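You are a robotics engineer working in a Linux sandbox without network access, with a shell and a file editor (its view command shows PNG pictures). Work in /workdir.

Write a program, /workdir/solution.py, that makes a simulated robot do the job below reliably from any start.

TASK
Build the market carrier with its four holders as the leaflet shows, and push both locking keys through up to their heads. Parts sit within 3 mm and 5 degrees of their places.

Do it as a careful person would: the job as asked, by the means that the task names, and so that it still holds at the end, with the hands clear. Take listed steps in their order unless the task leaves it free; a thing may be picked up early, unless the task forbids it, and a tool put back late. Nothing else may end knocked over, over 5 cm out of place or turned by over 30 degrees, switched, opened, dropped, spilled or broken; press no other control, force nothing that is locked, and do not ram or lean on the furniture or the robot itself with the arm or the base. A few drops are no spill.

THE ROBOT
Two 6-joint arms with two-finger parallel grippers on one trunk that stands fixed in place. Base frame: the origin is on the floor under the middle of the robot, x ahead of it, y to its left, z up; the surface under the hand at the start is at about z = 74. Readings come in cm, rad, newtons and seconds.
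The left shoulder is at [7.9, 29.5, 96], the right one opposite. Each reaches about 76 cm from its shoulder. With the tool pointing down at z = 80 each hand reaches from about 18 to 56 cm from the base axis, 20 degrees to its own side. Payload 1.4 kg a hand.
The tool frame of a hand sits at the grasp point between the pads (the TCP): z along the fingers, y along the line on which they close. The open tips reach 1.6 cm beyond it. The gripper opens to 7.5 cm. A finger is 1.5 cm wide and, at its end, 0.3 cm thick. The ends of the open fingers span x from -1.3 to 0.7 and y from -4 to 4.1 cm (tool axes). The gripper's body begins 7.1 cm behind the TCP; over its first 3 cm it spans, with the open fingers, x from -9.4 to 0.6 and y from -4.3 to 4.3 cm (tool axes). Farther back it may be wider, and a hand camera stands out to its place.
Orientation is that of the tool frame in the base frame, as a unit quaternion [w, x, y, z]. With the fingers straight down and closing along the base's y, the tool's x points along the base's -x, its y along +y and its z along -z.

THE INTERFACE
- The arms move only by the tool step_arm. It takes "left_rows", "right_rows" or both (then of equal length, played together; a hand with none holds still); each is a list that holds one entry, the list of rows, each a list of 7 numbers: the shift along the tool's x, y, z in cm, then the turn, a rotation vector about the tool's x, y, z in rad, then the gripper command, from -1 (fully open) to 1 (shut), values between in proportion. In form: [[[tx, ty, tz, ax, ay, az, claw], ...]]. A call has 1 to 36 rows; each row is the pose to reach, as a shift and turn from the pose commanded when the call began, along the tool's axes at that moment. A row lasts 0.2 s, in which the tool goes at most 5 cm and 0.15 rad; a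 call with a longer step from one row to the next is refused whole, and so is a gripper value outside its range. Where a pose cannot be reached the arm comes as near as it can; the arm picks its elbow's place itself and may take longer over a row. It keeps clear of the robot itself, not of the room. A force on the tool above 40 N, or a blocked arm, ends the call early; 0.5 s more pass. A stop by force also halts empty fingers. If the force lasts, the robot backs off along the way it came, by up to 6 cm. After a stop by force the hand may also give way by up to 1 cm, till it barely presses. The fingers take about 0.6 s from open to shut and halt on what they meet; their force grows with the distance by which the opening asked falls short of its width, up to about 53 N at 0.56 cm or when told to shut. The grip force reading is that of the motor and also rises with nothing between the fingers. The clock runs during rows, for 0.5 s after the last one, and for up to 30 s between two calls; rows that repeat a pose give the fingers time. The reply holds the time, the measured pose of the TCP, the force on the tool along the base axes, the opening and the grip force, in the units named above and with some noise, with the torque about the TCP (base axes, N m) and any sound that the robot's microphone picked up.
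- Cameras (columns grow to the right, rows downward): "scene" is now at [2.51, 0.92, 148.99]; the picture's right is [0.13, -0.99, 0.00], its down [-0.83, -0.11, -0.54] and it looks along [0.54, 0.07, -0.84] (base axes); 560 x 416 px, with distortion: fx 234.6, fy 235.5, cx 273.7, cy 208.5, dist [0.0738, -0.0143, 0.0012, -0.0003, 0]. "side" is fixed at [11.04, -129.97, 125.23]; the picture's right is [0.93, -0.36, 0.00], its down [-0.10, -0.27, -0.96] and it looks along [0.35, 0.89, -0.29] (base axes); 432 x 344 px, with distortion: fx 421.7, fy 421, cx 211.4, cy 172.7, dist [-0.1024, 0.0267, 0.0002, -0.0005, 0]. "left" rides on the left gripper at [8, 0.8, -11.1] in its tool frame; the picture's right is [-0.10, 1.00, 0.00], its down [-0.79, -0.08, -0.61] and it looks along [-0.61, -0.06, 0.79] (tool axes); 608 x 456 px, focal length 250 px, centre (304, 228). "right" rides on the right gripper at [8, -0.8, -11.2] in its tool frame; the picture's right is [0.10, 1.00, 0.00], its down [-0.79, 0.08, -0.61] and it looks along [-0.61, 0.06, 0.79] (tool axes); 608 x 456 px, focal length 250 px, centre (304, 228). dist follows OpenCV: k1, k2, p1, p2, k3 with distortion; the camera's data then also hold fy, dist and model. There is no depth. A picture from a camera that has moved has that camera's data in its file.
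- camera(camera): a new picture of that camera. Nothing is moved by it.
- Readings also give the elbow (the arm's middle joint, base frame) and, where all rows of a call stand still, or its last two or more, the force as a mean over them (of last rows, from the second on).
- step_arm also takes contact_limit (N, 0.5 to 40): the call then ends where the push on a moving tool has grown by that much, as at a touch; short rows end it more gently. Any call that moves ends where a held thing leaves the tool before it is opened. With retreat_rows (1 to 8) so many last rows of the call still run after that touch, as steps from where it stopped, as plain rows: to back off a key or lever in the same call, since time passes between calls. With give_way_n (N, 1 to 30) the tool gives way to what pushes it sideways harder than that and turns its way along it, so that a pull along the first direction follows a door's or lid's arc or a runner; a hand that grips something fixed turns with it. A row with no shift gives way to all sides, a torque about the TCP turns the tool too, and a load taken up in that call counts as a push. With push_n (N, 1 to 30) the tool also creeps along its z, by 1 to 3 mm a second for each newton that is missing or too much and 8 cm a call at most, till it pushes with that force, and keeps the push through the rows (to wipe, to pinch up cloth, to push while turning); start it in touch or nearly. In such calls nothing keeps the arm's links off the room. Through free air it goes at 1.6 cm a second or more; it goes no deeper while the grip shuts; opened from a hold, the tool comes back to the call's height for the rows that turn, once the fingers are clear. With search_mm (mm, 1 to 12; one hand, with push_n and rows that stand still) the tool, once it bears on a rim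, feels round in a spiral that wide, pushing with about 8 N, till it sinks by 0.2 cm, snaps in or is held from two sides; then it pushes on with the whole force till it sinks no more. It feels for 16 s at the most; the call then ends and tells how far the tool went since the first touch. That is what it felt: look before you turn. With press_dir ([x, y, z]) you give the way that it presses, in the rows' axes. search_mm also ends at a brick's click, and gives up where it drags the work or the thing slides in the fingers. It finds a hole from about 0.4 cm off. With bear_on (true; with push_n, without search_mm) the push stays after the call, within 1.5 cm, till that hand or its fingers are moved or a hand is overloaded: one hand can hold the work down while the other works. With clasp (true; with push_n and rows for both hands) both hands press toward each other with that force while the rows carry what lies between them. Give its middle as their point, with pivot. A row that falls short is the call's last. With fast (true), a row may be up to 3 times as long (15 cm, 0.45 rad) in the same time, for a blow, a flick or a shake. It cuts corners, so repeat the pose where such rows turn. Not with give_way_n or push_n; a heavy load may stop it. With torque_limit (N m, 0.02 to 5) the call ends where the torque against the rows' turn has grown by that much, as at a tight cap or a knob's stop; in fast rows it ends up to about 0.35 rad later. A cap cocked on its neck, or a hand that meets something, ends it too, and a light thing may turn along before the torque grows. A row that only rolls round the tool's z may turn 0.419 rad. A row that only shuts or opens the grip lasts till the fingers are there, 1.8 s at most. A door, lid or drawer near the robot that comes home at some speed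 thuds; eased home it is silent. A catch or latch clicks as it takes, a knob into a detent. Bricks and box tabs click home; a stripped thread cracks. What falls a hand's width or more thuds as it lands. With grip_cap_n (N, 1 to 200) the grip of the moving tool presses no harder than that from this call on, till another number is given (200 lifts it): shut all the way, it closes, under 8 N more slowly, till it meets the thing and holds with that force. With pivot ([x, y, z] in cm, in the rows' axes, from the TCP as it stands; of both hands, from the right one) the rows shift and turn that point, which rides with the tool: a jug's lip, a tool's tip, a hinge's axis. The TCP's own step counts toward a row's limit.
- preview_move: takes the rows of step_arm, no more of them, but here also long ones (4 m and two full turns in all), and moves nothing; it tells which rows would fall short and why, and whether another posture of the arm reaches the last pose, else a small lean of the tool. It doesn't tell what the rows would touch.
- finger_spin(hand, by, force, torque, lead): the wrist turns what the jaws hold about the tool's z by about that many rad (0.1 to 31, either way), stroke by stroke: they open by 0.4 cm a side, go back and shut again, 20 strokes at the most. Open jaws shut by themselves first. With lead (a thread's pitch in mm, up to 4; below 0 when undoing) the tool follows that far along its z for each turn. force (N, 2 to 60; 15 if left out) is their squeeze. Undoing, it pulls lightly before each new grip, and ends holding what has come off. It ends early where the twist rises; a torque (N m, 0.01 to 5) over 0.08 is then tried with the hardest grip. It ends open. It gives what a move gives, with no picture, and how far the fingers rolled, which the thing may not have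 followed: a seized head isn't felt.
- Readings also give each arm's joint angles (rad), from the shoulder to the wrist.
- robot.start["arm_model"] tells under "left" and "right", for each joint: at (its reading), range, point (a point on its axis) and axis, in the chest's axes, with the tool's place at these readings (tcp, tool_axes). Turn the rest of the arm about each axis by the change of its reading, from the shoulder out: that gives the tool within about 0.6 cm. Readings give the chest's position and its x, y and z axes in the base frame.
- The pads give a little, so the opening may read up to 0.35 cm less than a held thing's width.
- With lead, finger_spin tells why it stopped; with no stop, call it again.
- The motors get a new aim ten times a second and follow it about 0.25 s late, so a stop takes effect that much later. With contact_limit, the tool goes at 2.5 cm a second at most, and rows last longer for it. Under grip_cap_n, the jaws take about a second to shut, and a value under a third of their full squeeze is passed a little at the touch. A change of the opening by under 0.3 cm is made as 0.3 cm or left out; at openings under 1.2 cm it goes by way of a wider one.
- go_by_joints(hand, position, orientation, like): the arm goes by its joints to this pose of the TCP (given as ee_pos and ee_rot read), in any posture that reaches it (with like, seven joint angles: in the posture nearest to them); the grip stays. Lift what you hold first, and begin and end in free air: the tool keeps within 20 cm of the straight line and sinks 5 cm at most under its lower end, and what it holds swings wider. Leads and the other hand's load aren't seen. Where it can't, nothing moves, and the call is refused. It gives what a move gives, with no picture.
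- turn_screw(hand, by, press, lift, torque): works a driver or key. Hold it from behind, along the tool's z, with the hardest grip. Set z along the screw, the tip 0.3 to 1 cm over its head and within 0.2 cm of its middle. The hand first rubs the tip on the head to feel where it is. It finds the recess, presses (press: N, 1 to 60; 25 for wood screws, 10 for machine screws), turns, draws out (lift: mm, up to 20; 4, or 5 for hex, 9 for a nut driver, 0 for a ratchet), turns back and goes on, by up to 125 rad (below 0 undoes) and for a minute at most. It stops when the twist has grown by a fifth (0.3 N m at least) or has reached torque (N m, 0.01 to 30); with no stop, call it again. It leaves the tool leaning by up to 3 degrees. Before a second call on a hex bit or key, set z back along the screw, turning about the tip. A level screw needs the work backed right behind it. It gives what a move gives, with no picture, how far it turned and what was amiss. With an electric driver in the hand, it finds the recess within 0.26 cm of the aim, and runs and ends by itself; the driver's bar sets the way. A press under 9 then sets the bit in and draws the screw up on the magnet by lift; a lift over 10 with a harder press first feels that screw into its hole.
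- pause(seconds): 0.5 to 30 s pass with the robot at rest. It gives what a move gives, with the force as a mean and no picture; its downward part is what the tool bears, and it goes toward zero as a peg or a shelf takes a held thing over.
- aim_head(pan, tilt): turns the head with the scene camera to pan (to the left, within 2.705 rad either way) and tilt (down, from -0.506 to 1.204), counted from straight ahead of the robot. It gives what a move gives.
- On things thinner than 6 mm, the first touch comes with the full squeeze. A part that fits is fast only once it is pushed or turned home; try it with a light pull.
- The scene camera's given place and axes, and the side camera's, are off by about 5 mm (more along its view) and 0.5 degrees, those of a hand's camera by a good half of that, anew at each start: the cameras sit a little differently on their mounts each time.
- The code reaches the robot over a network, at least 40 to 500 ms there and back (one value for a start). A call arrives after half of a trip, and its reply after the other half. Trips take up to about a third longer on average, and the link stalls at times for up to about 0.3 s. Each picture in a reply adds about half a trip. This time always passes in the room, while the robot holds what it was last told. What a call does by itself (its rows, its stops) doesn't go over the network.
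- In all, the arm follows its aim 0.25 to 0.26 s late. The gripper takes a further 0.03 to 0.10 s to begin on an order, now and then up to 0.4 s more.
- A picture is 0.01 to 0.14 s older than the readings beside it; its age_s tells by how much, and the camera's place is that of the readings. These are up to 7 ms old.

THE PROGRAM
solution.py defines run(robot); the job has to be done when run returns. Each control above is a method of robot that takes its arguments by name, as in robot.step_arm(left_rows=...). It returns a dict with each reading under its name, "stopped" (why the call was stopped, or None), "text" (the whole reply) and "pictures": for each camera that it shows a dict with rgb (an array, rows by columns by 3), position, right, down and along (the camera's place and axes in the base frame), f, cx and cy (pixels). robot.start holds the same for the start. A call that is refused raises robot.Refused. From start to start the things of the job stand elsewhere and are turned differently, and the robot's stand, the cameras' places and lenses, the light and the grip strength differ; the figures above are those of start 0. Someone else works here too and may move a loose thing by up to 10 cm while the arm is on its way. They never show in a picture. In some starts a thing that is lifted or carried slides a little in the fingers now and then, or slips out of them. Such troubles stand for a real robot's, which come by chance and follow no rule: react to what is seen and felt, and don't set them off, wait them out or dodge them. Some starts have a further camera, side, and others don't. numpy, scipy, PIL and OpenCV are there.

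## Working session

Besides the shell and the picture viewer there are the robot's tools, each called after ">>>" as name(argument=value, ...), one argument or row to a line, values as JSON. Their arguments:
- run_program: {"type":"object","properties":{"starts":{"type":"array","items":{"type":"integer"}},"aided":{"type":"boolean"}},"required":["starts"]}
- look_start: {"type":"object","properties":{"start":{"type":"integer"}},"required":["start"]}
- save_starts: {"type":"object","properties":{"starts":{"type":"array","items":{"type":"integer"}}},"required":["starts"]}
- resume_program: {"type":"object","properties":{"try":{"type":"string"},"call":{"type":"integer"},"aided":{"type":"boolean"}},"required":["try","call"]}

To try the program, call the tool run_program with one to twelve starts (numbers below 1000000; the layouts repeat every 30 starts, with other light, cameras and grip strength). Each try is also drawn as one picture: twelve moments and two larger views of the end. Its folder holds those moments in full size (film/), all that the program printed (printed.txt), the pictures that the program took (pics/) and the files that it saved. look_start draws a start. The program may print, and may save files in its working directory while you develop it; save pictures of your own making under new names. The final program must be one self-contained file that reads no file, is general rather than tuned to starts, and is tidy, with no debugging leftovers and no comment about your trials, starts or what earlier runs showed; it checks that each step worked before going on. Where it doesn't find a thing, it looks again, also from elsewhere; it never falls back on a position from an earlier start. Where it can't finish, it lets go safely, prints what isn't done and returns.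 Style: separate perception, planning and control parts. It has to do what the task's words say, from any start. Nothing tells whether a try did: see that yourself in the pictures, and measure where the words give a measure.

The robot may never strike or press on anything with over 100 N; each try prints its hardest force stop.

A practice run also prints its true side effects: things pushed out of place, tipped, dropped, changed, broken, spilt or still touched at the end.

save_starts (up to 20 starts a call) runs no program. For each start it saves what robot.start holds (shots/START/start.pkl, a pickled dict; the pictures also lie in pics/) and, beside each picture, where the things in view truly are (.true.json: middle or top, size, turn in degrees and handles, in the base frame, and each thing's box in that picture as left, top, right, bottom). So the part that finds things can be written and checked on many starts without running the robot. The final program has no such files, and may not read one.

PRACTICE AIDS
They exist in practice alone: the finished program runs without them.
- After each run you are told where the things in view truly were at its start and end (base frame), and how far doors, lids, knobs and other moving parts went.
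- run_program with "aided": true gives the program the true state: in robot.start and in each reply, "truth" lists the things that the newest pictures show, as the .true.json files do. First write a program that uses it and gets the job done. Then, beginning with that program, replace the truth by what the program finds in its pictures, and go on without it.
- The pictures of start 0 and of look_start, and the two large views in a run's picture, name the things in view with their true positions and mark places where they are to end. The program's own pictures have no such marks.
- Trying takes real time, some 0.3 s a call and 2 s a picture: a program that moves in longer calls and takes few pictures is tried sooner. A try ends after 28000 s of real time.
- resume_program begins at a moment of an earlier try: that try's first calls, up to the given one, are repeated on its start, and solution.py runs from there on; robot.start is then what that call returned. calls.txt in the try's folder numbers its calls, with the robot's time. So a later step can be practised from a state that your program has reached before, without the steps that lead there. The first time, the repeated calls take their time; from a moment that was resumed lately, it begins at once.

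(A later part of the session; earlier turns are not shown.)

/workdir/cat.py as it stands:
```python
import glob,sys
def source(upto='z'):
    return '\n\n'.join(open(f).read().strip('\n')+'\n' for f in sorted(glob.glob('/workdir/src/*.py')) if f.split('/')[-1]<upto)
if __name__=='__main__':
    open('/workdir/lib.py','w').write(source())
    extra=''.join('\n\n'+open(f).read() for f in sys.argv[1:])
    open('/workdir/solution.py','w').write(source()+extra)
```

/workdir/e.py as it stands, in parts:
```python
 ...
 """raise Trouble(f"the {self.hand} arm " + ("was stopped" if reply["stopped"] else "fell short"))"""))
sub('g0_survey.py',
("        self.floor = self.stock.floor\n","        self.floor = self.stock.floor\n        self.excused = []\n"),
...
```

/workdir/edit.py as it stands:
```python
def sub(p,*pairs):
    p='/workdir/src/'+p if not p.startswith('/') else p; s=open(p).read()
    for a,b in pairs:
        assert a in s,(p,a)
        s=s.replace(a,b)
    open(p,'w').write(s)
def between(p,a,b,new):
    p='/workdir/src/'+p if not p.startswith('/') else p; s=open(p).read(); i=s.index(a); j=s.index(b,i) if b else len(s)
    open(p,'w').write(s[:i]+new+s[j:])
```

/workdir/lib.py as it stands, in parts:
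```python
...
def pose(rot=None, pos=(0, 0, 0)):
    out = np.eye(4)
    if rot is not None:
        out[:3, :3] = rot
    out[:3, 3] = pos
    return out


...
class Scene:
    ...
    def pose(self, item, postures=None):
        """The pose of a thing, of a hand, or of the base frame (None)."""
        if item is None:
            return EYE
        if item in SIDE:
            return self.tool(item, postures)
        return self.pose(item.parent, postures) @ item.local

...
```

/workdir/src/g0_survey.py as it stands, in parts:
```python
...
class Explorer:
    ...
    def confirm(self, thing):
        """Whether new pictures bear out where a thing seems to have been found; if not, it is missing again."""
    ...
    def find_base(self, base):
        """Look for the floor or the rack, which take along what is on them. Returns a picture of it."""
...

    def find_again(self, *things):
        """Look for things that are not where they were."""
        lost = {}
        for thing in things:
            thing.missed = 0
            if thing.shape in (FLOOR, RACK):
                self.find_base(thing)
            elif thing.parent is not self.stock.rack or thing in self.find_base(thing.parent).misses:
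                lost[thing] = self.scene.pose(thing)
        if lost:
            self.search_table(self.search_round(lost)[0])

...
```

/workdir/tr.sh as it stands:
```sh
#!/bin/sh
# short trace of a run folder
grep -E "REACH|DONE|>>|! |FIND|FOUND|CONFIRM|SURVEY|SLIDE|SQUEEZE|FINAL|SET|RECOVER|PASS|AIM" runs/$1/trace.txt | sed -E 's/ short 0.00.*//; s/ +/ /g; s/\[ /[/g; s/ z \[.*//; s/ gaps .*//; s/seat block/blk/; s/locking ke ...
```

```bash
cd /workdir && python3 - <<'EOF'
from edit import sub
sub('g0_survey.py',
('''    def find_again(self, *things):''','''    def on_its_base(self, thing):
        """Whether a second look shows the thing in its place in the rack or the carrier."""
        if thing.parent is self.stock.rack:
            return thing not in self.find_base(thing.parent).misses
        return thing.parent is self.floor and self.confirm(thing)

    def find_again(self, *things):'''),
('''            thing.missed = 0
            if thing.shape''','''            thing.missed, T = 0, self.scene.pose(thing)
            if thing.shape'''),
('''            elif thing.parent is not self.stock.rack or thing in self.find_base(thing.parent).misses:
                lost[thing] = self.scene.pose(thing)
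''','''            elif not self.on_its_base(thing):
                lost[thing] = T
'''))
EOF
python3 lint.py && python3 cat.py dev.py && python3 -c "import solution" && rm -rf bak/src_049 && cp -r src bak/src_049
```

```text
undefined set() set() unused set() long lines 0
```

>>> run_program(
  starts=[130,131,137,139,140,141,142,143,144,145,146,147],
  aided=true,
)

```text
start 130: the program ran to its end; ended at 866 s after 395 calls; force stops 0; side effects: none; picture: runs/049_start130/film.png
truly, at the start (base frame, cm): carrier floor middle [53.5, 4.4, 74.9], turned 93.0 degrees; long divider middle [49.2, -14.2, 77.4], turned -1.0 degrees; long divider middle [49.1, -18.4, 77.4], turned -1.0 degrees; long divider middle [49.1, -22.6, 77.4], turned -1.0 degrees; cross divider middle [49.0, -26.8, 77.0], turned -1.0 degrees; carrier upright middle [27.4, -22.0, 85.3], turned -146.0 degrees; locking key middle [31.9, 31.7, 74.9], turned -107.0 degrees; carrier upright middle [51.8, -41.8, 85.3], turned -26.0 degrees; locking key middle [37.8, -7.8, 74.9], turned 125.0 degrees; handle bar middle [30.7, 4.4, 74.8], turned -83.0 degrees; stall card middle [34.3, -20.2, 77.9], turned -91.0 degrees; seat block middle [29.5, 43.8, 75.6], turned 37.0 degrees; market holder middle [45.6, 41.4, 81.9], turned -4.0 degrees; seat block middle [68.6, 33.8, 75.6], turned -101.0 degrees; market holder middle [42.2, 28.8, 81.9], turned 1.0 degrees; seat block middle [37.9, 54.4, 75.6], turned 60.0 degrees
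truly, at the end (base frame, cm): carrier floor middle [47.3, 4.3, 74.9], turned 93.0 degrees; long divider middle [49.2, -14.2, 77.4], turned -1.0 degrees; long divider middle [49.1, -18.4, 77.4], turned -1.0 degrees; long divider middle [49.1, -22.6, 77.4], turned -1.0 degrees; cross divider middle [49.0, -26.8, 77.0], turned -1.0 degrees; carrier upright middle [27.4, -22.0, 85.3], turned -146.0 degrees; locking key middle [32.1, 31.8, 74.9], turned -108.0 degrees; carrier upright middle [51.8, -41.8, 85.3], turned -26.0 degrees; locking key middle [34.2, -45.1, 74.9], turned 92.0 degrees; handle bar middle [30.7, 4.4, 74.8], turned -83.0 degrees; stall card middle [34.3, -20.2, 77.9], turned -91.0 degrees; seat block middle [52.5, -1.1, 76.4], turned 93.0 degrees; market holder middle [46.2, 49.0, 81.9], turned 46.0 degrees; seat block middle [75.3, 26.7, 75.8], turned -38.0 degrees; market holder middle [42.2, 28.8, 81.9], turned 1.0 degrees; seat block middle [51.9, 10.1, 76.4], turned 93.0 degrees
Mishap: the left arm was stopped
Mishap: a thing was not where it had been
Mishap: a thing was not where it had been
Mishap: no way to take the seat block
Mishap: no way to take the seat block
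Mishap: no way to take the seat block
Mishap: no way to take the seat block
Mishap: no way to take the seat block
Mishap: no way to take the seat block
Mishap: no way to take the seat block
Mishap: no way to take the seat block
Mishap: no way to take the seat block
Not finished: no way to take the seat block. Still to be fitted: seat block, long divider, long divider, long divider, cross divider, holder, holder, holder, holder, upright, upright, handle bar, locking key, locking key, stall card.
calls 395 t 853.7

start 131: the program ran to its end; ended at 1478 s after 914 calls; force stops 0; side effects: none; picture: runs/049_start131/film.png
truly, at the start (base frame, cm): carrier floor middle [57.2, -6.4, 74.9], turned -90.0 degrees; long divider middle [54.8, -24.3, 77.4], turned 0.0 degrees; long divider middle [54.8, -28.5, 77.4], turned 0.0 degrees; long divider middle [54.8, -32.7, 77.4], turned 0.0 degrees; cross divider middle [54.8, -36.9, 77.0], turned 0.0 degrees; carrier upright middle [34.9, -32.8, 85.3], turned 151.0 degrees; locking key middle [34.5, 5.6, 74.9], turned -158.0 degrees; carrier upright middle [69.8, -33.5, 85.3], turned 166.0 degrees; locking key middle [41.0, 15.2, 74.9], turned -78.0 degrees; handle bar middle [41.2, -3.7, 74.8], turned -92.0 degrees; stall card middle [40.0, -30.6, 77.9], turned -90.0 degrees; seat block middle [39.3, 31.0, 75.6], turned 42.0 degrees; market holder middle [51.7, 31.9, 81.9], turned 0.0 degrees; seat block middle [63.5, 44.3, 75.6], turned -101.0 degrees; market holder middle [53.0, 14.6, 81.9], turned -2.0 degrees; seat block middle [43.6, 22.5, 75.6], turned -22.0 degrees
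truly, at the end (base frame, cm): carrier floor middle [45.8, -7.2, 74.9], turned -92.0 degrees; long divider middle [55.2, -7.6, 77.4], turned 88.0 degrees; long divider middle [45.8, -7.2, 77.4], turned 88.0 degrees; long divider middle [36.4, -6.8, 77.4], turned 88.0 degrees; cross divider middle [45.8, -7.2, 77.8], turned -3.0 degrees; carrier upright middle [46.3, 4.6, 85.8], turned 87.0 degrees; locking key middle [46.2, 4.3, 96.1], turned 88.0 degrees; carrier upright middle [45.2, -19.0, 85.8], turned -92.0 degrees; locking key middle [45.2, -18.6, 96.2], turned -92.0 degrees; handle bar middle [45.7, -7.1, 94.4], turned -93.0 degrees; stall card middle [45.7, -7.2, 96.7], turned -92.0 degrees; seat block middle [51.0, -1.8, 76.4], turned 87.0 degrees; market holder middle [50.9, -1.8, 83.7], turned -3.0 degrees; seat block middle [41.0, -1.4, 76.4], turned 87.0 degrees; market holder middle [50.4, -12.9, 83.7], turned -4.0 degrees; seat block middle [40.5, -12.6, 76.4], turned -93.0 degrees
calls 914 t 1478.5

start 137: the program ran to its end; ended at 1796 s after 1044 calls; force stops 0; side effects: none; picture: runs/049_start137/film.png
truly, at the start (base frame, cm): carrier floor middle [55.4, -3.0, 74.9], turned -91.0 degrees; long divider middle [54.7, -22.7, 77.4], turned 2.0 degrees; long divider middle [54.8, -26.9, 77.4], turned 2.0 degrees; long divider middle [54.9, -31.1, 77.4], turned 2.0 degrees; cross divider middle [55.1, -35.3, 77.0], turned 2.0 degrees; carrier upright middle [70.4, -38.3, 85.3], turned -173.0 degrees; locking key middle [34.1, 0.0, 74.9], turned 136.0 degrees; carrier upright middle [46.5, -48.5, 85.3], turned -96.0 degrees; locking key middle [33.9, -11.8, 74.9], turned 2.0 degrees; handle bar middle [40.8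, -1.7, 74.8], turned -90.0 degrees; stall card middle [40.0, -29.4, 77.9], turned -88.0 degrees; seat block middle [46.3, 46.1, 75.6], turned 66.0 degrees; market holder middle [51.6, 33.5, 81.9], turned 18.0 degrees; seat block middle [38.6, 18.6, 75.6], turned -133.0 degrees; market holder middle [49.6, 18.5, 81.9], turned 177.0 degrees; market holder middle [62.3, 20.7, 81.9], turned -11.0 degrees
truly, at the end (base frame, cm): carrier floor middle [48.4, -1.7, 74.9], turned -94.0 degrees; long divider middle [57.8, -2.4, 77.4], turned 86.0 degrees; long divider middle [48.4, -1.8, 77.4], turned 86.0 degrees; long divider middle [39.0, -1.1, 77.4], turned 86.0 degrees; cross divider middle [48.3, -1.8, 77.8], turned -4.0 degrees; carrier upright middle [47.5, -13.5, 85.8], turned -94.0 degrees; locking key middle [47.5, -13.2, 96.2], turned -94.0 degrees; carrier upright middle [49.2, 10.1, 85.8], turned -94.0 degrees; locking key middle [49.2, 9.8, 96.2], turned 86.0 degrees; handle bar middle [48.4, -1.6, 94.4], turned -94.0 degrees; stall card middle [48.4, -1.6, 96.7], turned -94.0 degrees; seat block middle [43.0, -6.9, 76.4], turned -94.0 degrees; market holder middle [52.8, -7.6, 83.7], turned -5.0 degrees; seat block middle [53.0, -7.7, 76.4], turned -95.0 degrees; market holder middle [53.6, 3.5, 83.7], turned 176.0 degrees; seat block middle [43.8, 4.2, 76.4], turned -94.0 degrees
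Mishap: a thing was not where it had been
Mishap: the stall card was not where it had been
calls 1044 t 1796.0

start 139: the program ran to its end; ended at 1925 s after 1025 calls; force stops 0; side effects: none; picture: runs/049_start139/film.png
truly, at the start (base frame, cm): carrier floor middle [53.4, 6.1, 74.9], turned -94.0 degrees; long divider middle [49.8, -14.3, 77.4], turned 0.0 degrees; long divider middle [49.8, -18.5, 77.4], turned 0.0 degrees; long divider middle [49.8, -22.7, 77.4], turned 0.0 degrees; cross divider middle [49.8, -26.9, 77.0], turned 0.0 degrees; carrier upright middle [63.7, -24.6, 85.3], turned 3.0 degrees; locking key middle [37.3, 39.5, 74.9], turned 88.0 degrees; carrier upright middle [67.6, -19.2, 85.3], turned 30.0 degrees; locking key middle [28.6, -7.7, 74.9], turned -4.0 degrees; handle bar middle [36.5, 6.1, 74.8], turned -97.0 degrees; stall card middle [35.0, -20.6, 77.9], turned -90.0 degrees; seat block middle [28.4, 18.0, 75.6], turned 163.0 degrees; market holder middle [46.9, 46.4, 81.9], turned 160.0 degrees; seat block middle [33.6, 26.8, 75.6], turned 108.0 degrees; market holder middle [45.1, 33.0, 81.9], turned 3.0 degrees; seat block middle [34.6, 47.4, 75.6], turned 170.0 degrees
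truly, at the end (base frame, cm): carrier floor middle [45.5, 5.3, 74.9], turned -95.0 degrees; long divider middle [54.8, 4.5, 77.4], turned 85.0 degrees; long divider middle [45.5, 5.3, 77.4], turned 85.0 degrees; long divider middle [36.1, 6.2, 77.4], turned 85.0 degrees; cross divider middle [45.4, 5.4, 77.8], turned -5.0 degrees; carrier upright middle [46.5, 17.1, 85.8], turned -95.0 degrees; locking key middle [44.4, -6.2, 96.2], turned -95.0 degrees; carrier upright middle [44.4, -6.4, 85.8], turned 85.0 degrees; locking key middle [46.5, 16.7, 96.1], turned 85.0 degrees; handle bar middle [45.4, 5.4, 94.4], turned -95.0 degrees; stall card middle [45.4, 5.4, 96.7], turned -95.0 degrees; seat block middle [49.9, -0.7, 76.4], turned 85.0 degrees; market holder middle [40.0, 0.1, 83.7], turned 177.0 degrees; seat block middle [50.9, 10.4, 76.4], turned -95.0 degrees; market holder middle [49.8, -0.6, 83.7], turned -5.0 degrees; seat block middle [40.0, 0.1, 76.4], turned 85.0 degrees
Mishap: a long divider stands askew
Mishap: the handle bar can't be seen in the fingers
Mishap: a pose is out of the right arm's reach
calls 1025 t 1925.2

start 140: the program ran to its end; ended at 1658 s after 957 calls; force stops 0; side effects: none; picture: runs/049_start140/film.png
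truly, at the start (base frame, cm): carrier floor middle [55.7, 7.3, 74.9], turned -93.0 degrees; long divider middle [54.8, -14.3, 77.4], turned 0.0 degrees; long divider middle [54.8, -18.5, 77.4], turned 0.0 degrees; long divider middle [54.8, -22.7, 77.4], turned 0.0 degrees; cross divider middle [54.8, -26.9, 77.0], turned 0.0 degrees; carrier upright middle [69.2, -23.6, 85.3], turned -39.0 degrees; locking key middle [34.5, 12.0, 74.9], turned 119.0 degrees; carrier upright middle [72.4, -17.2, 85.3], turned 96.0 degrees; locking key middle [33.5, -14.1, 74.9], turned -117.0 degrees; handle bar middle [40.3, 7.8, 74.8], turned -88.0 degrees; stall card middle [40.0, -20.6, 77.9], turned -90.0 degrees; seat block middle [63.2, 38.8, 75.6], turned -174.0 degrees; market holder middle [49.4, 51.6, 81.9], turned -48.0 degrees; seat block middle [35.0, 50.3, 75.6], turned -103.0 degrees; market holder middle [52.8, 28.1, 81.9], turned -4.0 degrees; seat block middle [36.1, 39.0, 75.6], turned -70.0 degrees
truly, at the end (base frame, cm): carrier floor middle [46.1, 4.7, 74.9], turned -92.0 degrees; long divider middle [55.5, 4.3, 77.4], turned 88.0 degrees; long divider middle [36.8, 5.0, 77.4], turned 88.0 degrees; long divider middle [46.2, 4.7, 77.4], turned 88.0 degrees; cross divider middle [46.2, 4.6, 77.8], turned -2.0 degrees; carrier upright middle [45.6, -7.0, 85.8], turned 88.0 degrees; locking key middle [46.6, 16.2, 96.2], turned 88.0 degrees; carrier upright middle [46.6, 16.5, 85.8], turned 88.0 degrees; locking key middle [45.6, -6.7, 96.2], turned -92.0 degrees; handle bar middle [46.1, 4.8, 94.4], turned -92.0 degrees; stall card middle [46.0, 4.8, 96.7], turned -92.0 degrees; seat block middle [41.3, 10.5, 76.4], turned 87.0 degrees; market holder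 middle [40.8, -0.5, 83.7], turned 178.0 degrees; seat block middle [50.9, -1.1, 76.4], turned -93.0 degrees; market holder middle [51.2, 10.2, 83.7], turned -2.0 degrees; seat block middle [51.3, 10.1, 76.4], turned -92.0 degrees
Mishap: the right arm was stopped
Mishap: a thing was not where it had been
calls 957 t 1658.3

start 141: the program ran to its end; ended at 1415 s after 900 calls; force stops 0; side effects: none; picture: runs/049_start141/film.png
truly, at the start (base frame, cm): carrier floor middle [50.9, 3.3, 74.9], turned -94.0 degrees; long divider middle [50.3, -16.8, 77.4], turned 0.0 degrees; long divider middle [50.3, -21.0, 77.4], turned 0.0 degrees; long divider middle [50.3, -25.2, 77.4], turned 0.0 degrees; cross divider middle [50.4, -29.4, 77.0], turned 0.0 degrees; carrier upright middle [27.5, -13.4, 85.3], turned 49.0 degrees; locking key middle [28.7, 17.9, 74.9], turned 14.0 degrees; carrier upright middle [30.4, -31.0, 85.3], turned -167.0 degrees; locking key middle [29.4, -4.2, 74.9], turned -132.0 degrees; handle bar middle [35.6, 1.5, 74.8], turned -90.0 degrees; stall card middle [35.5, -23.2, 77.9], turned -90.0 degrees; seat block middle [38.5, 25.6, 75.6], turned -103.0 degrees; market holder middle [48.5, 44.6, 81.9], turned -91.0 degrees; seat block middle [38.3, 35.6, 75.6], turned 69.0 degrees; market holder middle [47.0, 26.4, 81.9], turned -2.0 degrees; seat block middle [32.9, 47.5, 75.6], turned 87.0 degrees
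truly, at the end (base frame, cm): carrier floor middle [45.8, 1.9, 74.9], turned -94.0 degrees; long divider middle [55.1, 1.2, 77.4], turned 86.0 degrees; long divider middle [45.8, 1.9, 77.4], turned 86.0 degrees; long divider middle [36.4, 2.6, 77.4], turned 86.0 degrees; cross divider middle [45.7, 1.9, 77.8], turned -4.0 degrees; carrier upright middle [46.6, 13.7, 85.8], turned 86.0 degrees; locking key middle [46.5, 13.3, 96.2], turned 86.0 degrees; carrier upright middle [44.9, -9.9, 85.8], turned -94.0 degrees; locking key middle [44.9, -9.6, 96.2], turned -94.0 degrees; handle bar middle [45.7, 1.9, 94.4], turned -94.0 degrees; stall card middle [45.8, 2.0, 96.7], turned -94.0 degrees; seat block middle [41.1, 7.8, 76.4], turned -94.0 degrees; market holder middle [40.3, -3.2, 83.7], turned 176.0 degrees; seat block middle [50.3, -4.1, 76.4], turned 85.0 degrees; market holder middle [50.2, -4.0, 83.7], turned -5.0 degrees; seat block middle [51.1, 7.1, 76.4], turned 86.0 degrees
calls 900 t 1415.2

start 142: the program ran to its end; ended at 2233 s after 1226 calls; force stops 0; side effects: none; picture: runs/049_start142/film.png
truly, at the start (base frame, cm): carrier floor middle [46.0, 1.3, 74.9], turned -90.0 degrees; long divider middle [47.5, -17.7, 77.4], turned -1.0 degrees; long divider middle [47.4, -21.9, 77.4], turned -1.0 degrees; long divider middle [47.3, -26.1, 77.4], turned -1.0 degrees; cross divider middle [47.2, -30.3, 77.0], turned -1.0 degrees; carrier upright middle [49.7, -46.1, 85.3], turned -178.0 degrees; locking key middle [25.8, 13.6, 74.9], turned 91.0 degrees; carrier upright middle [39.0, -42.9, 85.3], turned 127.0 degrees; locking key middle [24.8, -13.2, 74.9], turned 88.0 degrees; handle bar middle [30.6, 1.5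, 74.8], turned -90.0 degrees; stall card middle [32.5, -23.7, 77.9], turned -91.0 degrees; seat block middle [23.1, 28.6, 75.6], turned 115.0 degrees; market holder middle [31.6, 47.4, 81.9], turned 117.0 degrees; seat block middle [38.0, 36.0, 75.6], turned -113.0 degrees; market holder middle [40.2, 25.2, 81.9], turned 3.0 degrees; seat block middle [48.7, 46.5, 75.6], turned -87.0 degrees
truly, at the end (base frame, cm): carrier floor middle [44.7, 1.9, 74.9], turned -93.0 degrees; long divider middle [35.4, 2.3, 77.4], turned -93.0 degrees; long divider middle [54.1, 1.4, 77.4], turned 87.0 degrees; long divider middle [44.7, 1.9, 77.4], turned 87.0 degrees; cross divider middle [44.7, 1.9, 77.8], turned -3.0 degrees; carrier upright middle [44.1, -9.9, 85.8], turned -93.0 degrees; locking key middle [44.1, -9.6, 96.1], turned -93.0 degrees; carrier upright middle [45.3, 13.7, 85.8], turned 87.0 degrees; locking key middle [45.3, 13.4, 96.1], turned 87.0 degrees; handle bar middle [44.7, 1.9, 94.4], turned -93.0 degrees; stall card middle [44.7, 1.9, 96.7], turned -92.0 degrees; seat block middle [50.0, 7.2, 76.4], turned -93.0 degrees; market holder middle [39.9, 7.8, 83.7], turned -3.0 degrees; seat block middle [40.0, 7.7, 76.4], turned 87.0 degrees; market holder middle [49.8, 7.1, 83.7], turned -3.0 degrees; seat block middle [39.4, -3.4, 76.4], turned 87.0 degrees
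Mishap: a long divider stands askew
Mishap: the long divider jams in the carrier floor
Mishap: the long divider jams in the carrier floor
Mishap: the right arm fell short
Mishap: the long divider was not where it had been
calls 1226 t 2232.8

start 143: the program ran to its end; ended at 1403 s after 838 calls; force stops 0; side effects: none; picture: runs/049_start143/film.png
truly, at the start (base frame, cm): carrier floor middle [51.4, 0.2, 74.9], turned -85.0 degrees; long divider middle [51.8, -18.6, 77.4], turned -2.0 degrees; long divider middle [51.7, -22.8, 77.4], turned -2.0 degrees; long divider middle [51.5, -27.0, 77.4], turned -2.0 degrees; cross divider middle [51.4, -31.2, 77.0], turned -2.0 degrees; carrier upright middle [29.2, -24.9, 85.3], turned 108.0 degrees; locking key middle [29.4, -7.1, 74.9], turned -177.0 degrees; carrier upright middle [67.7, -24.5, 85.3], turned 95.0 degrees; locking key middle [26.9, 5.0, 74.9], turned -114.0 degrees; handle bar middle [35.6, 1.5, 74.8], turned -90.0 degrees; stall card middle [36.8, -24.5, 77.9], turned -92.0 degrees; seat block middle [37.4, 21.6, 75.6], turned -96.0 degrees; market holder middle [45.6, 39.6, 81.9], turned -164.0 degrees; seat block middle [31.1, 36.6, 75.6], turned -145.0 degrees; market holder middle [47.0, 24.9, 81.9], turned 0.0 degrees; seat block middle [34.2, 47.6, 75.6], turned 152.0 degrees
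truly, at the end (base frame, cm): carrier floor middle [46.5, -0.4, 74.9], turned -88.0 degrees; long divider middle [56.0, 0.0, 77.4], turned 92.0 degrees; long divider middle [46.5, -0.3, 77.4], turned 92.0 degrees; long divider middle [37.1, -0.8, 77.4], turned 93.0 degrees; cross divider middle [46.5, -0.4, 77.8], turned 2.0 degrees; carrier upright middle [46.0, 11.4, 85.8], turned 92.0 degrees; locking key middle [47.0, -11.9, 96.1], turned -87.0 degrees; carrier upright middle [47.0, -12.2, 85.8], turned 92.0 degrees; locking key middle [46.0, 11.1, 96.2], turned 93.0 degrees; handle bar middle [46.5, -0.3, 94.4], turned -88.0 degrees; stall card middle [46.5, -0.3, 96.7], turned -87.0 degrees; seat block middle [41.3, 5.0, 76.4], turned -87.0 degrees; market holder middle [51.6, -5.8, 83.7], turned -178.0 degrees; seat block middle [41.8, -6.2, 76.4], turned -88.0 degrees; market holder middle [51.1, 5.3, 83.7], turned 3.0 degrees; seat block middle [51.3, 5.4, 76.4], turned 92.0 degrees
calls 838 t 1402.7

start 144: the program ran to its end; ended at 1511 s after 925 calls; force stops 0; side effects: none; picture: runs/049_start144/film.png
truly, at the start (base frame, cm): carrier floor middle [56.4, -1.5, 74.9], turned -94.0 degrees; long divider middle [55.3, -23.9, 77.4], turned 3.0 degrees; long divider middle [55.5, -28.1, 77.4], turned 3.0 degrees; long divider middle [55.8, -32.3, 77.4], turned 3.0 degrees; cross divider middle [56.0, -36.5, 77.0], turned 3.0 degrees; carrier upright middle [32.3, -36.0, 85.3], turned 91.0 degrees; locking key middle [34.3, -27.1, 74.9], turned -27.0 degrees; carrier upright middle [49.7, -20.3, 85.3], turned -120.0 degrees; locking key middle [33.0, -4.8, 74.9], turned -35.0 degrees; handle bar middle [40.1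, -4.1, 74.8], turned -91.0 degrees; stall card middle [40.8, -31.0, 77.9], turned -87.0 degrees; seat block middle [42.8, 18.2, 75.6], turned -95.0 degrees; market holder middle [51.9, 33.2, 81.9], turned -11.0 degrees; seat block middle [38.0, 42.2, 75.6], turned 45.0 degrees; market holder middle [52.2, 19.3, 81.9], turned -1.0 degrees; seat block middle [42.1, 28.2, 75.6], turned -72.0 degrees
truly, at the end (base frame, cm): carrier floor middle [46.3, -1.5, 74.9], turned -94.0 degrees; long divider middle [36.9, -1.0, 77.4], turned 86.0 degrees; long divider middle [55.7, -2.1, 77.4], turned 87.0 degrees; long divider middle [46.3, -1.5, 77.4], turned 87.0 degrees; cross divider middle [46.3, -1.6, 77.8], turned -4.0 degrees; carrier upright middle [47.0, 10.3, 85.8], turned 86.0 degrees; locking key middle [45.6, -13.0, 96.2], turned -94.0 degrees; carrier upright middle [45.6, -13.3, 85.8], turned -94.0 degrees; locking key middle [47.0, 10.0, 96.2], turned 86.0 degrees; handle bar middle [46.2, -1.4, 94.4], turned -94.0 degrees; stall card middle [46.2, -1.4, 96.7], turned -93.0 degrees; seat block middle [50.9, -7.4, 76.4], turned -94.0 degrees; market holder middle [50.8, -7.5, 83.7], turned -5.0 degrees; seat block middle [41.0, -6.8, 76.4], turned -94.0 degrees; market holder middle [51.5, 3.9, 83.7], turned -3.0 degrees; seat block middle [51.6, 3.8, 76.4], turned -93.0 degrees
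Mishap: the long divider's seat is out of reach
calls 925 t 1511.0

start 145: the program ran to its end; ended at 2031 s after 1118 calls; force stops 0; side effects: none; picture: runs/049_start145/film.png
truly, at the start (base frame, cm): carrier floor middle [45.2, 2.4, 74.9], turned -89.0 degrees; long divider middle [47.5, -20.2, 77.4], turned -10.0 degrees; long divider middle [46.8, -24.4, 77.4], turned -10.0 degrees; long divider middle [46.1, -28.5, 77.4], turned -10.0 degrees; cross divider middle [45.4, -32.6, 77.0], turned -10.0 degrees; carrier upright middle [28.6, -13.7, 76.3], turned 94.0 degrees; locking key middle [21.6, 4.0, 74.9], turned 77.0 degrees; carrier upright middle [61.3, -17.8, 75.4], turned -160.0 degrees; locking key middle [22.2, -6.9, 74.9], turned 90.0 degrees; handle bar middle [27.6, 0.7, 74.8], turned -86.0 degrees; stall card middle [31.8, -24.0, 77.9], turned -99.0 degrees; seat block middle [29.1, 35.3, 75.6], turned -170.0 degrees; market holder middle [39.4, 36.7, 81.9], turned -19.0 degrees; seat block middle [46.9, 50.6, 75.6], turned -39.0 degrees; market holder middle [33.9, 23.8, 81.9], turned 0.0 degrees; seat block middle [29.1, 48.9, 75.6], turned -94.0 degrees
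truly, at the end (base frame, cm): carrier floor middle [45.2, 2.4, 74.9], turned -89.0 degrees; long divider middle [54.6, 2.5, 77.4], turned -89.0 degrees; long divider middle [45.2, 2.3, 77.4], turned 91.0 degrees; long divider middle [35.8, 2.2, 77.4], turned 91.0 degrees; cross divider middle [45.3, 2.3, 77.8], turned 1.0 degrees; carrier upright middle [45.5, -9.4, 85.8], turned 91.0 degrees; locking key middle [45.5, -9.1, 96.1], turned -89.0 degrees; carrier upright middle [44.9, 14.2, 85.8], turned 91.0 degrees; locking key middle [44.9, 13.9, 96.1], turned 91.0 degrees; handle bar middle [45.1, 2.4, 94.4], turned -89.0 degrees; stall card middle [45.1, 2.4, 96.7], turned -88.0 degrees; seat block middle [50.1, 8.1, 76.4], turned -89.0 degrees; market holder middle [50.0, 8.2, 83.7], turned 2.0 degrees; seat block middle [40.3, -3.3, 76.4], turned -89.0 degrees; market holder middle [50.2, -3.0, 83.7], turned -179.0 degrees; seat block middle [50.3, -3.1, 76.4], turned 91.0 degrees
calls 1118 t 2030.5

start 146: the program ran to its end; ended at 1425 s after 882 calls; force stops 0; side effects: none; picture: runs/049_start146/film.png
truly, at the start (base frame, cm): carrier floor middle [45.9, 2.9, 74.9], turned -94.0 degrees; long divider middle [42.4, -18.3, 77.4], turned -3.0 degrees; long divider middle [42.1, -22.5, 77.4], turned -3.0 degrees; long divider middle [41.9, -26.7, 77.4], turned -3.0 degrees; cross divider middle [41.6, -30.8, 77.0], turned -3.0 degrees; carrier upright middle [59.8, -30.8, 85.3], turned -93.0 degrees; locking key middle [24.4, 1.7, 74.9], turned -103.0 degrees; carrier upright middle [59.2, -21.7, 85.3], turned -28.0 degrees; locking key middle [25.1, -11.4, 74.9], turned 14.0 degrees; handle bar middle [30.6, 6.5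, 74.8], turned -90.0 degrees; stall card middle [27.2, -23.7, 77.9], turned -93.0 degrees; seat block middle [33.3, 30.7, 75.6], turned -94.0 degrees; market holder middle [34.7, 52.5, 81.9], turned -51.0 degrees; seat block middle [25.5, 40.9, 75.6], turned 32.0 degrees; market holder middle [41.8, 31.5, 81.9], turned 2.0 degrees; seat block middle [54.9, 41.3, 75.6], turned 171.0 degrees
truly, at the end (base frame, cm): carrier floor middle [45.9, 2.9, 74.9], turned -94.0 degrees; long divider middle [55.3, 2.2, 77.4], turned 86.0 degrees; long divider middle [45.9, 2.9, 77.4], turned 85.0 degrees; long divider middle [36.5, 3.7, 77.4], turned 86.0 degrees; cross divider middle [45.9, 2.9, 77.8], turned -4.0 degrees; carrier upright middle [46.8, 14.7, 85.8], turned -95.0 degrees; locking key middle [44.9, -8.5, 96.1], turned -94.0 degrees; carrier upright middle [44.9, -8.8, 85.8], turned 85.0 degrees; locking key middle [46.8, 14.4, 96.1], turned 86.0 degrees; handle bar middle [45.9, 3.0, 94.4], turned -95.0 degrees; stall card middle [45.8, 2.9, 96.7], turned -94.0 degrees; seat block middle [40.5, -2.3, 76.4], turned 85.0 degrees; market holder middle [50.3, -3.0, 83.7], turned -6.0 degrees; seat block middle [51.3, 8.1, 76.4], turned 85.0 degrees; market holder middle [51.1, 8.1, 83.7], turned -5.0 degrees; seat block middle [50.4, -3.1, 76.4], turned 85.0 degrees
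calls 882 t 1424.6

start 147: the simulator could not run this start; take another
```

```bash
cd /workdir && ls && wc -l src/*.py && ./tr.sh 049_start130 200 | head -120
```

```text
a.txt
b.txt
b1.py
b2.py
b3.py
b4.py
bak
c2.py
c3.py
cal0.py
cal2.pkl
cams6.pkl
cams6b.pkl
cat.py
chk.py
ctl0.py
d1.py
d2.py
d3.py
d4.py
dev.py
devdrop.py
dfit.py
dims.py
drop.py
e.py
ed.py
ed1.py
ed10.py
ed11.py
ed12.py
ed13.py
ed14.py
ed15.py
ed16.py
ed17.py
ed18.py
ed19.py
ed2.py
ed20.py
ed21.py
ed22.py
ed23.py
ed24.py
ed25.py
ed26.py
ed27.py
ed28.py
ed29.py
ed3.py
ed30.py
ed31.py
ed32.py
ed33.py
ed34.py
ed35.py
ed36.py
ed37.py
ed38.py
ed39.py
ed4.py
ed5.py
ed6.py
ed7.py
ed8.py
ed9.py
edit.py
exp_base.py
fake.py
fl1.py
fl2.py
gr.py
grmodel.py
h1.py
h2.py
k1.py
kfit.py
kfit2.py
kin.py
l1.py
l2.py
lag2.py
lagscan.py
lib.py
lift.py
lint.py
log.pkl
m1.png
m1.py
m2.py
m3.py
m4.py
m5.py
m6.py
m_doubt.py
m_slid.py
main0.py
mc.py
mc_a.txt
mc_b.txt
mca.txt
mcb.txt
mem0.py
mem1.py
mkexp.sh
mont.py
off.py
ov.py
p1.py
p2.py
p3.py
p4.py
p4a.txt
p4b.txt
p5.py
p6.py
p7.py
p8.py
p8a.txt
p8b.txt
pics
plot.py
q1.py
q10.py
q11.py
q12.py
q13.py
q14.py
q15.py
q16.py
q17.py
q18.py
q19.py
q2.py
q20.py
q21.py
q22.py
q3.py
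q30.py
q31.py
q32.py
q33.py
q4.py
q5.py
q6.py
q7.py
q8.py
q9.py
r1.py
r2.py
r3.py
room.py
rs.py
runs
s1.py
s2.py
s3.py
shots
sm.py
sol_survey.py
solution.py
src
start0
sv.py
sw1.py
sw2.py
t.py
t1.py
t2.py
t3.py
tools.py
tr.sh
trace.pkl
up.py
v
v.jpg
w.sh
   124 src/a_geometry.py
   174 src/b_arm.py
   100 src/c0_shape.py
   188 src/c1_kit.py
   231 src/d0_vision.py
   252 src/d1_scene.py
   301 src/d2_finder.py
    87 src/d3_stock.py
   149 src/e0_collision.py
   129 src/e1_grasps.py
   128 src/e1b_seats.py
   498 src/e2_planner.py
   219 src/f0_arm.py
   179 src/g0_survey.py
   207 src/g1_handling.py
   172 src/g2_fitting.py
   343 src/g3_job.py
  3481 total

 AIM #4 left [35. 30. 116.]
SURVEY #42 missing [] off [] least seen [(4, 'block'), (6, 'g key')]
#42 key [38.1 -9. 76.8] right c0.96 w1.9 [-1. 0. 2.1] SET [33.8 -45.4 74. ] up1
SLIDE [46. 4.6 74. ]
#69 carrier floor [45. -0.9 76.5] left c0.34 w4.3 [-5.6 8.7 2. ]
#85 blk [28.9 44.7 77. ] left c2.00 w5.3 [0. 0. 2.4] ok1
#123 blk [37.5 54.3 76.7] left c0.62 w4.4 [0. 0. 2.1] SET [29.6 49.5 74. ] up1
#150 blk [28.9 49.4 77. ] left c1.68 w5.3 [0. 0. 2.4] ok1
#189 holder [52.3 33.2 87.8] left c0.56 w0.7 [-4.2 0. 13.2] SET [32.2 45.3 74. ] up1
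 ! 204 stopped in row 5 (left hand): the held thing left the tool; the commanded pose is now the measured one {'stopped in row 5 (left hand)': 'the held thing left the tool; the commanded pose is now 
>> Mishap: the left arm was stopped
RECOVER #204
FIND #206 holder [56.5 31.5 74.4]
 AIM #209 left [56. 39. 107.]
 CONFIRM? holder [66.2 34.5 77.6] up [0. 1. 0.06]
 CONFIRMED True
 FOUND [58.7 32. 77.1] up0.1
#226 holder [66.6 31.8 81.1] left c3.61 w3.1 [-2.6 3.2 8.4]
FIND #227 holder [66.7 45.4 74. ]
 CONFIRM? holder [68.7 46.2 81.9] up [0. 0. 1.]
 CONFIRMED True
 FOUND [68.7 46.2 74. ] up1.0
>> Mishap: a thing was not where it had been
RECOVER #244
#246 holder [64.9 36.8 81. ] left c3.60 w3.1 [-2.6 -3.2 8.4] SET [30.3 27.1 77.1] up0
FIND #277 holder [30.3 27.1 77.1]
 CONFIRM? holder [32.5 35. 79. ] up [0. 0.99 -0.12]
 CONFIRMED True
 FOUND [30.1 27.6 79.9] up-0.1
#295 blk [68. 34.1 76.5] left c3.01 w5.3 [0. 0. 2.1]
FIND #300 blk [68.7 34.1 74. ]
 AIM #309 left [69. 29. 99.]
 CONFIRM? blk [75.5 27. 75.7] up [-0.1 0.09 0.99]
 CONFIRMED True [75.3, 26.7, 75.8] -38.0 8 [73.8, 77.9]
 FOUND [75.6 26.7 74.2] up1.0
>> Mishap: a thing was not where it had been
RECOVER #318
#320 holder [45.3 46.1 87.8] left c0.51 w0.7 [4.2 0. 13.2] SET [46.5 49.2 74. ] up1
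#348 blk [54.6 41.1 76.8] left c1.93 w5.3 [0. 0. 2.4]
 AIM #371 right [49. -24. 90.] ok1
>> Mishap: no way to take the blk
RECOVER #385
>> Mishap: no way to take the blk
RECOVER #388
>> Mishap: no way to take the blk
RECOVER #389
>> Mishap: no way to take the blk
RECOVER #390
>> Mishap: no way to take the blk
RECOVER #391
>> Mishap: no way to take the blk
RECOVER #392
>> Mishap: no way to take the blk
RECOVER #393
>> Mishap: no way to take the blk
RECOVER #394
>> Mishap: no way to take the blk
>> Not finished: no way to take the blk. Still to be fitted: seat block, long, long divider, long divider, cross divider, holder, holder, holder, holder, upright, upright, handle bar, key, locking key
>> calls 395 t 853.7
```

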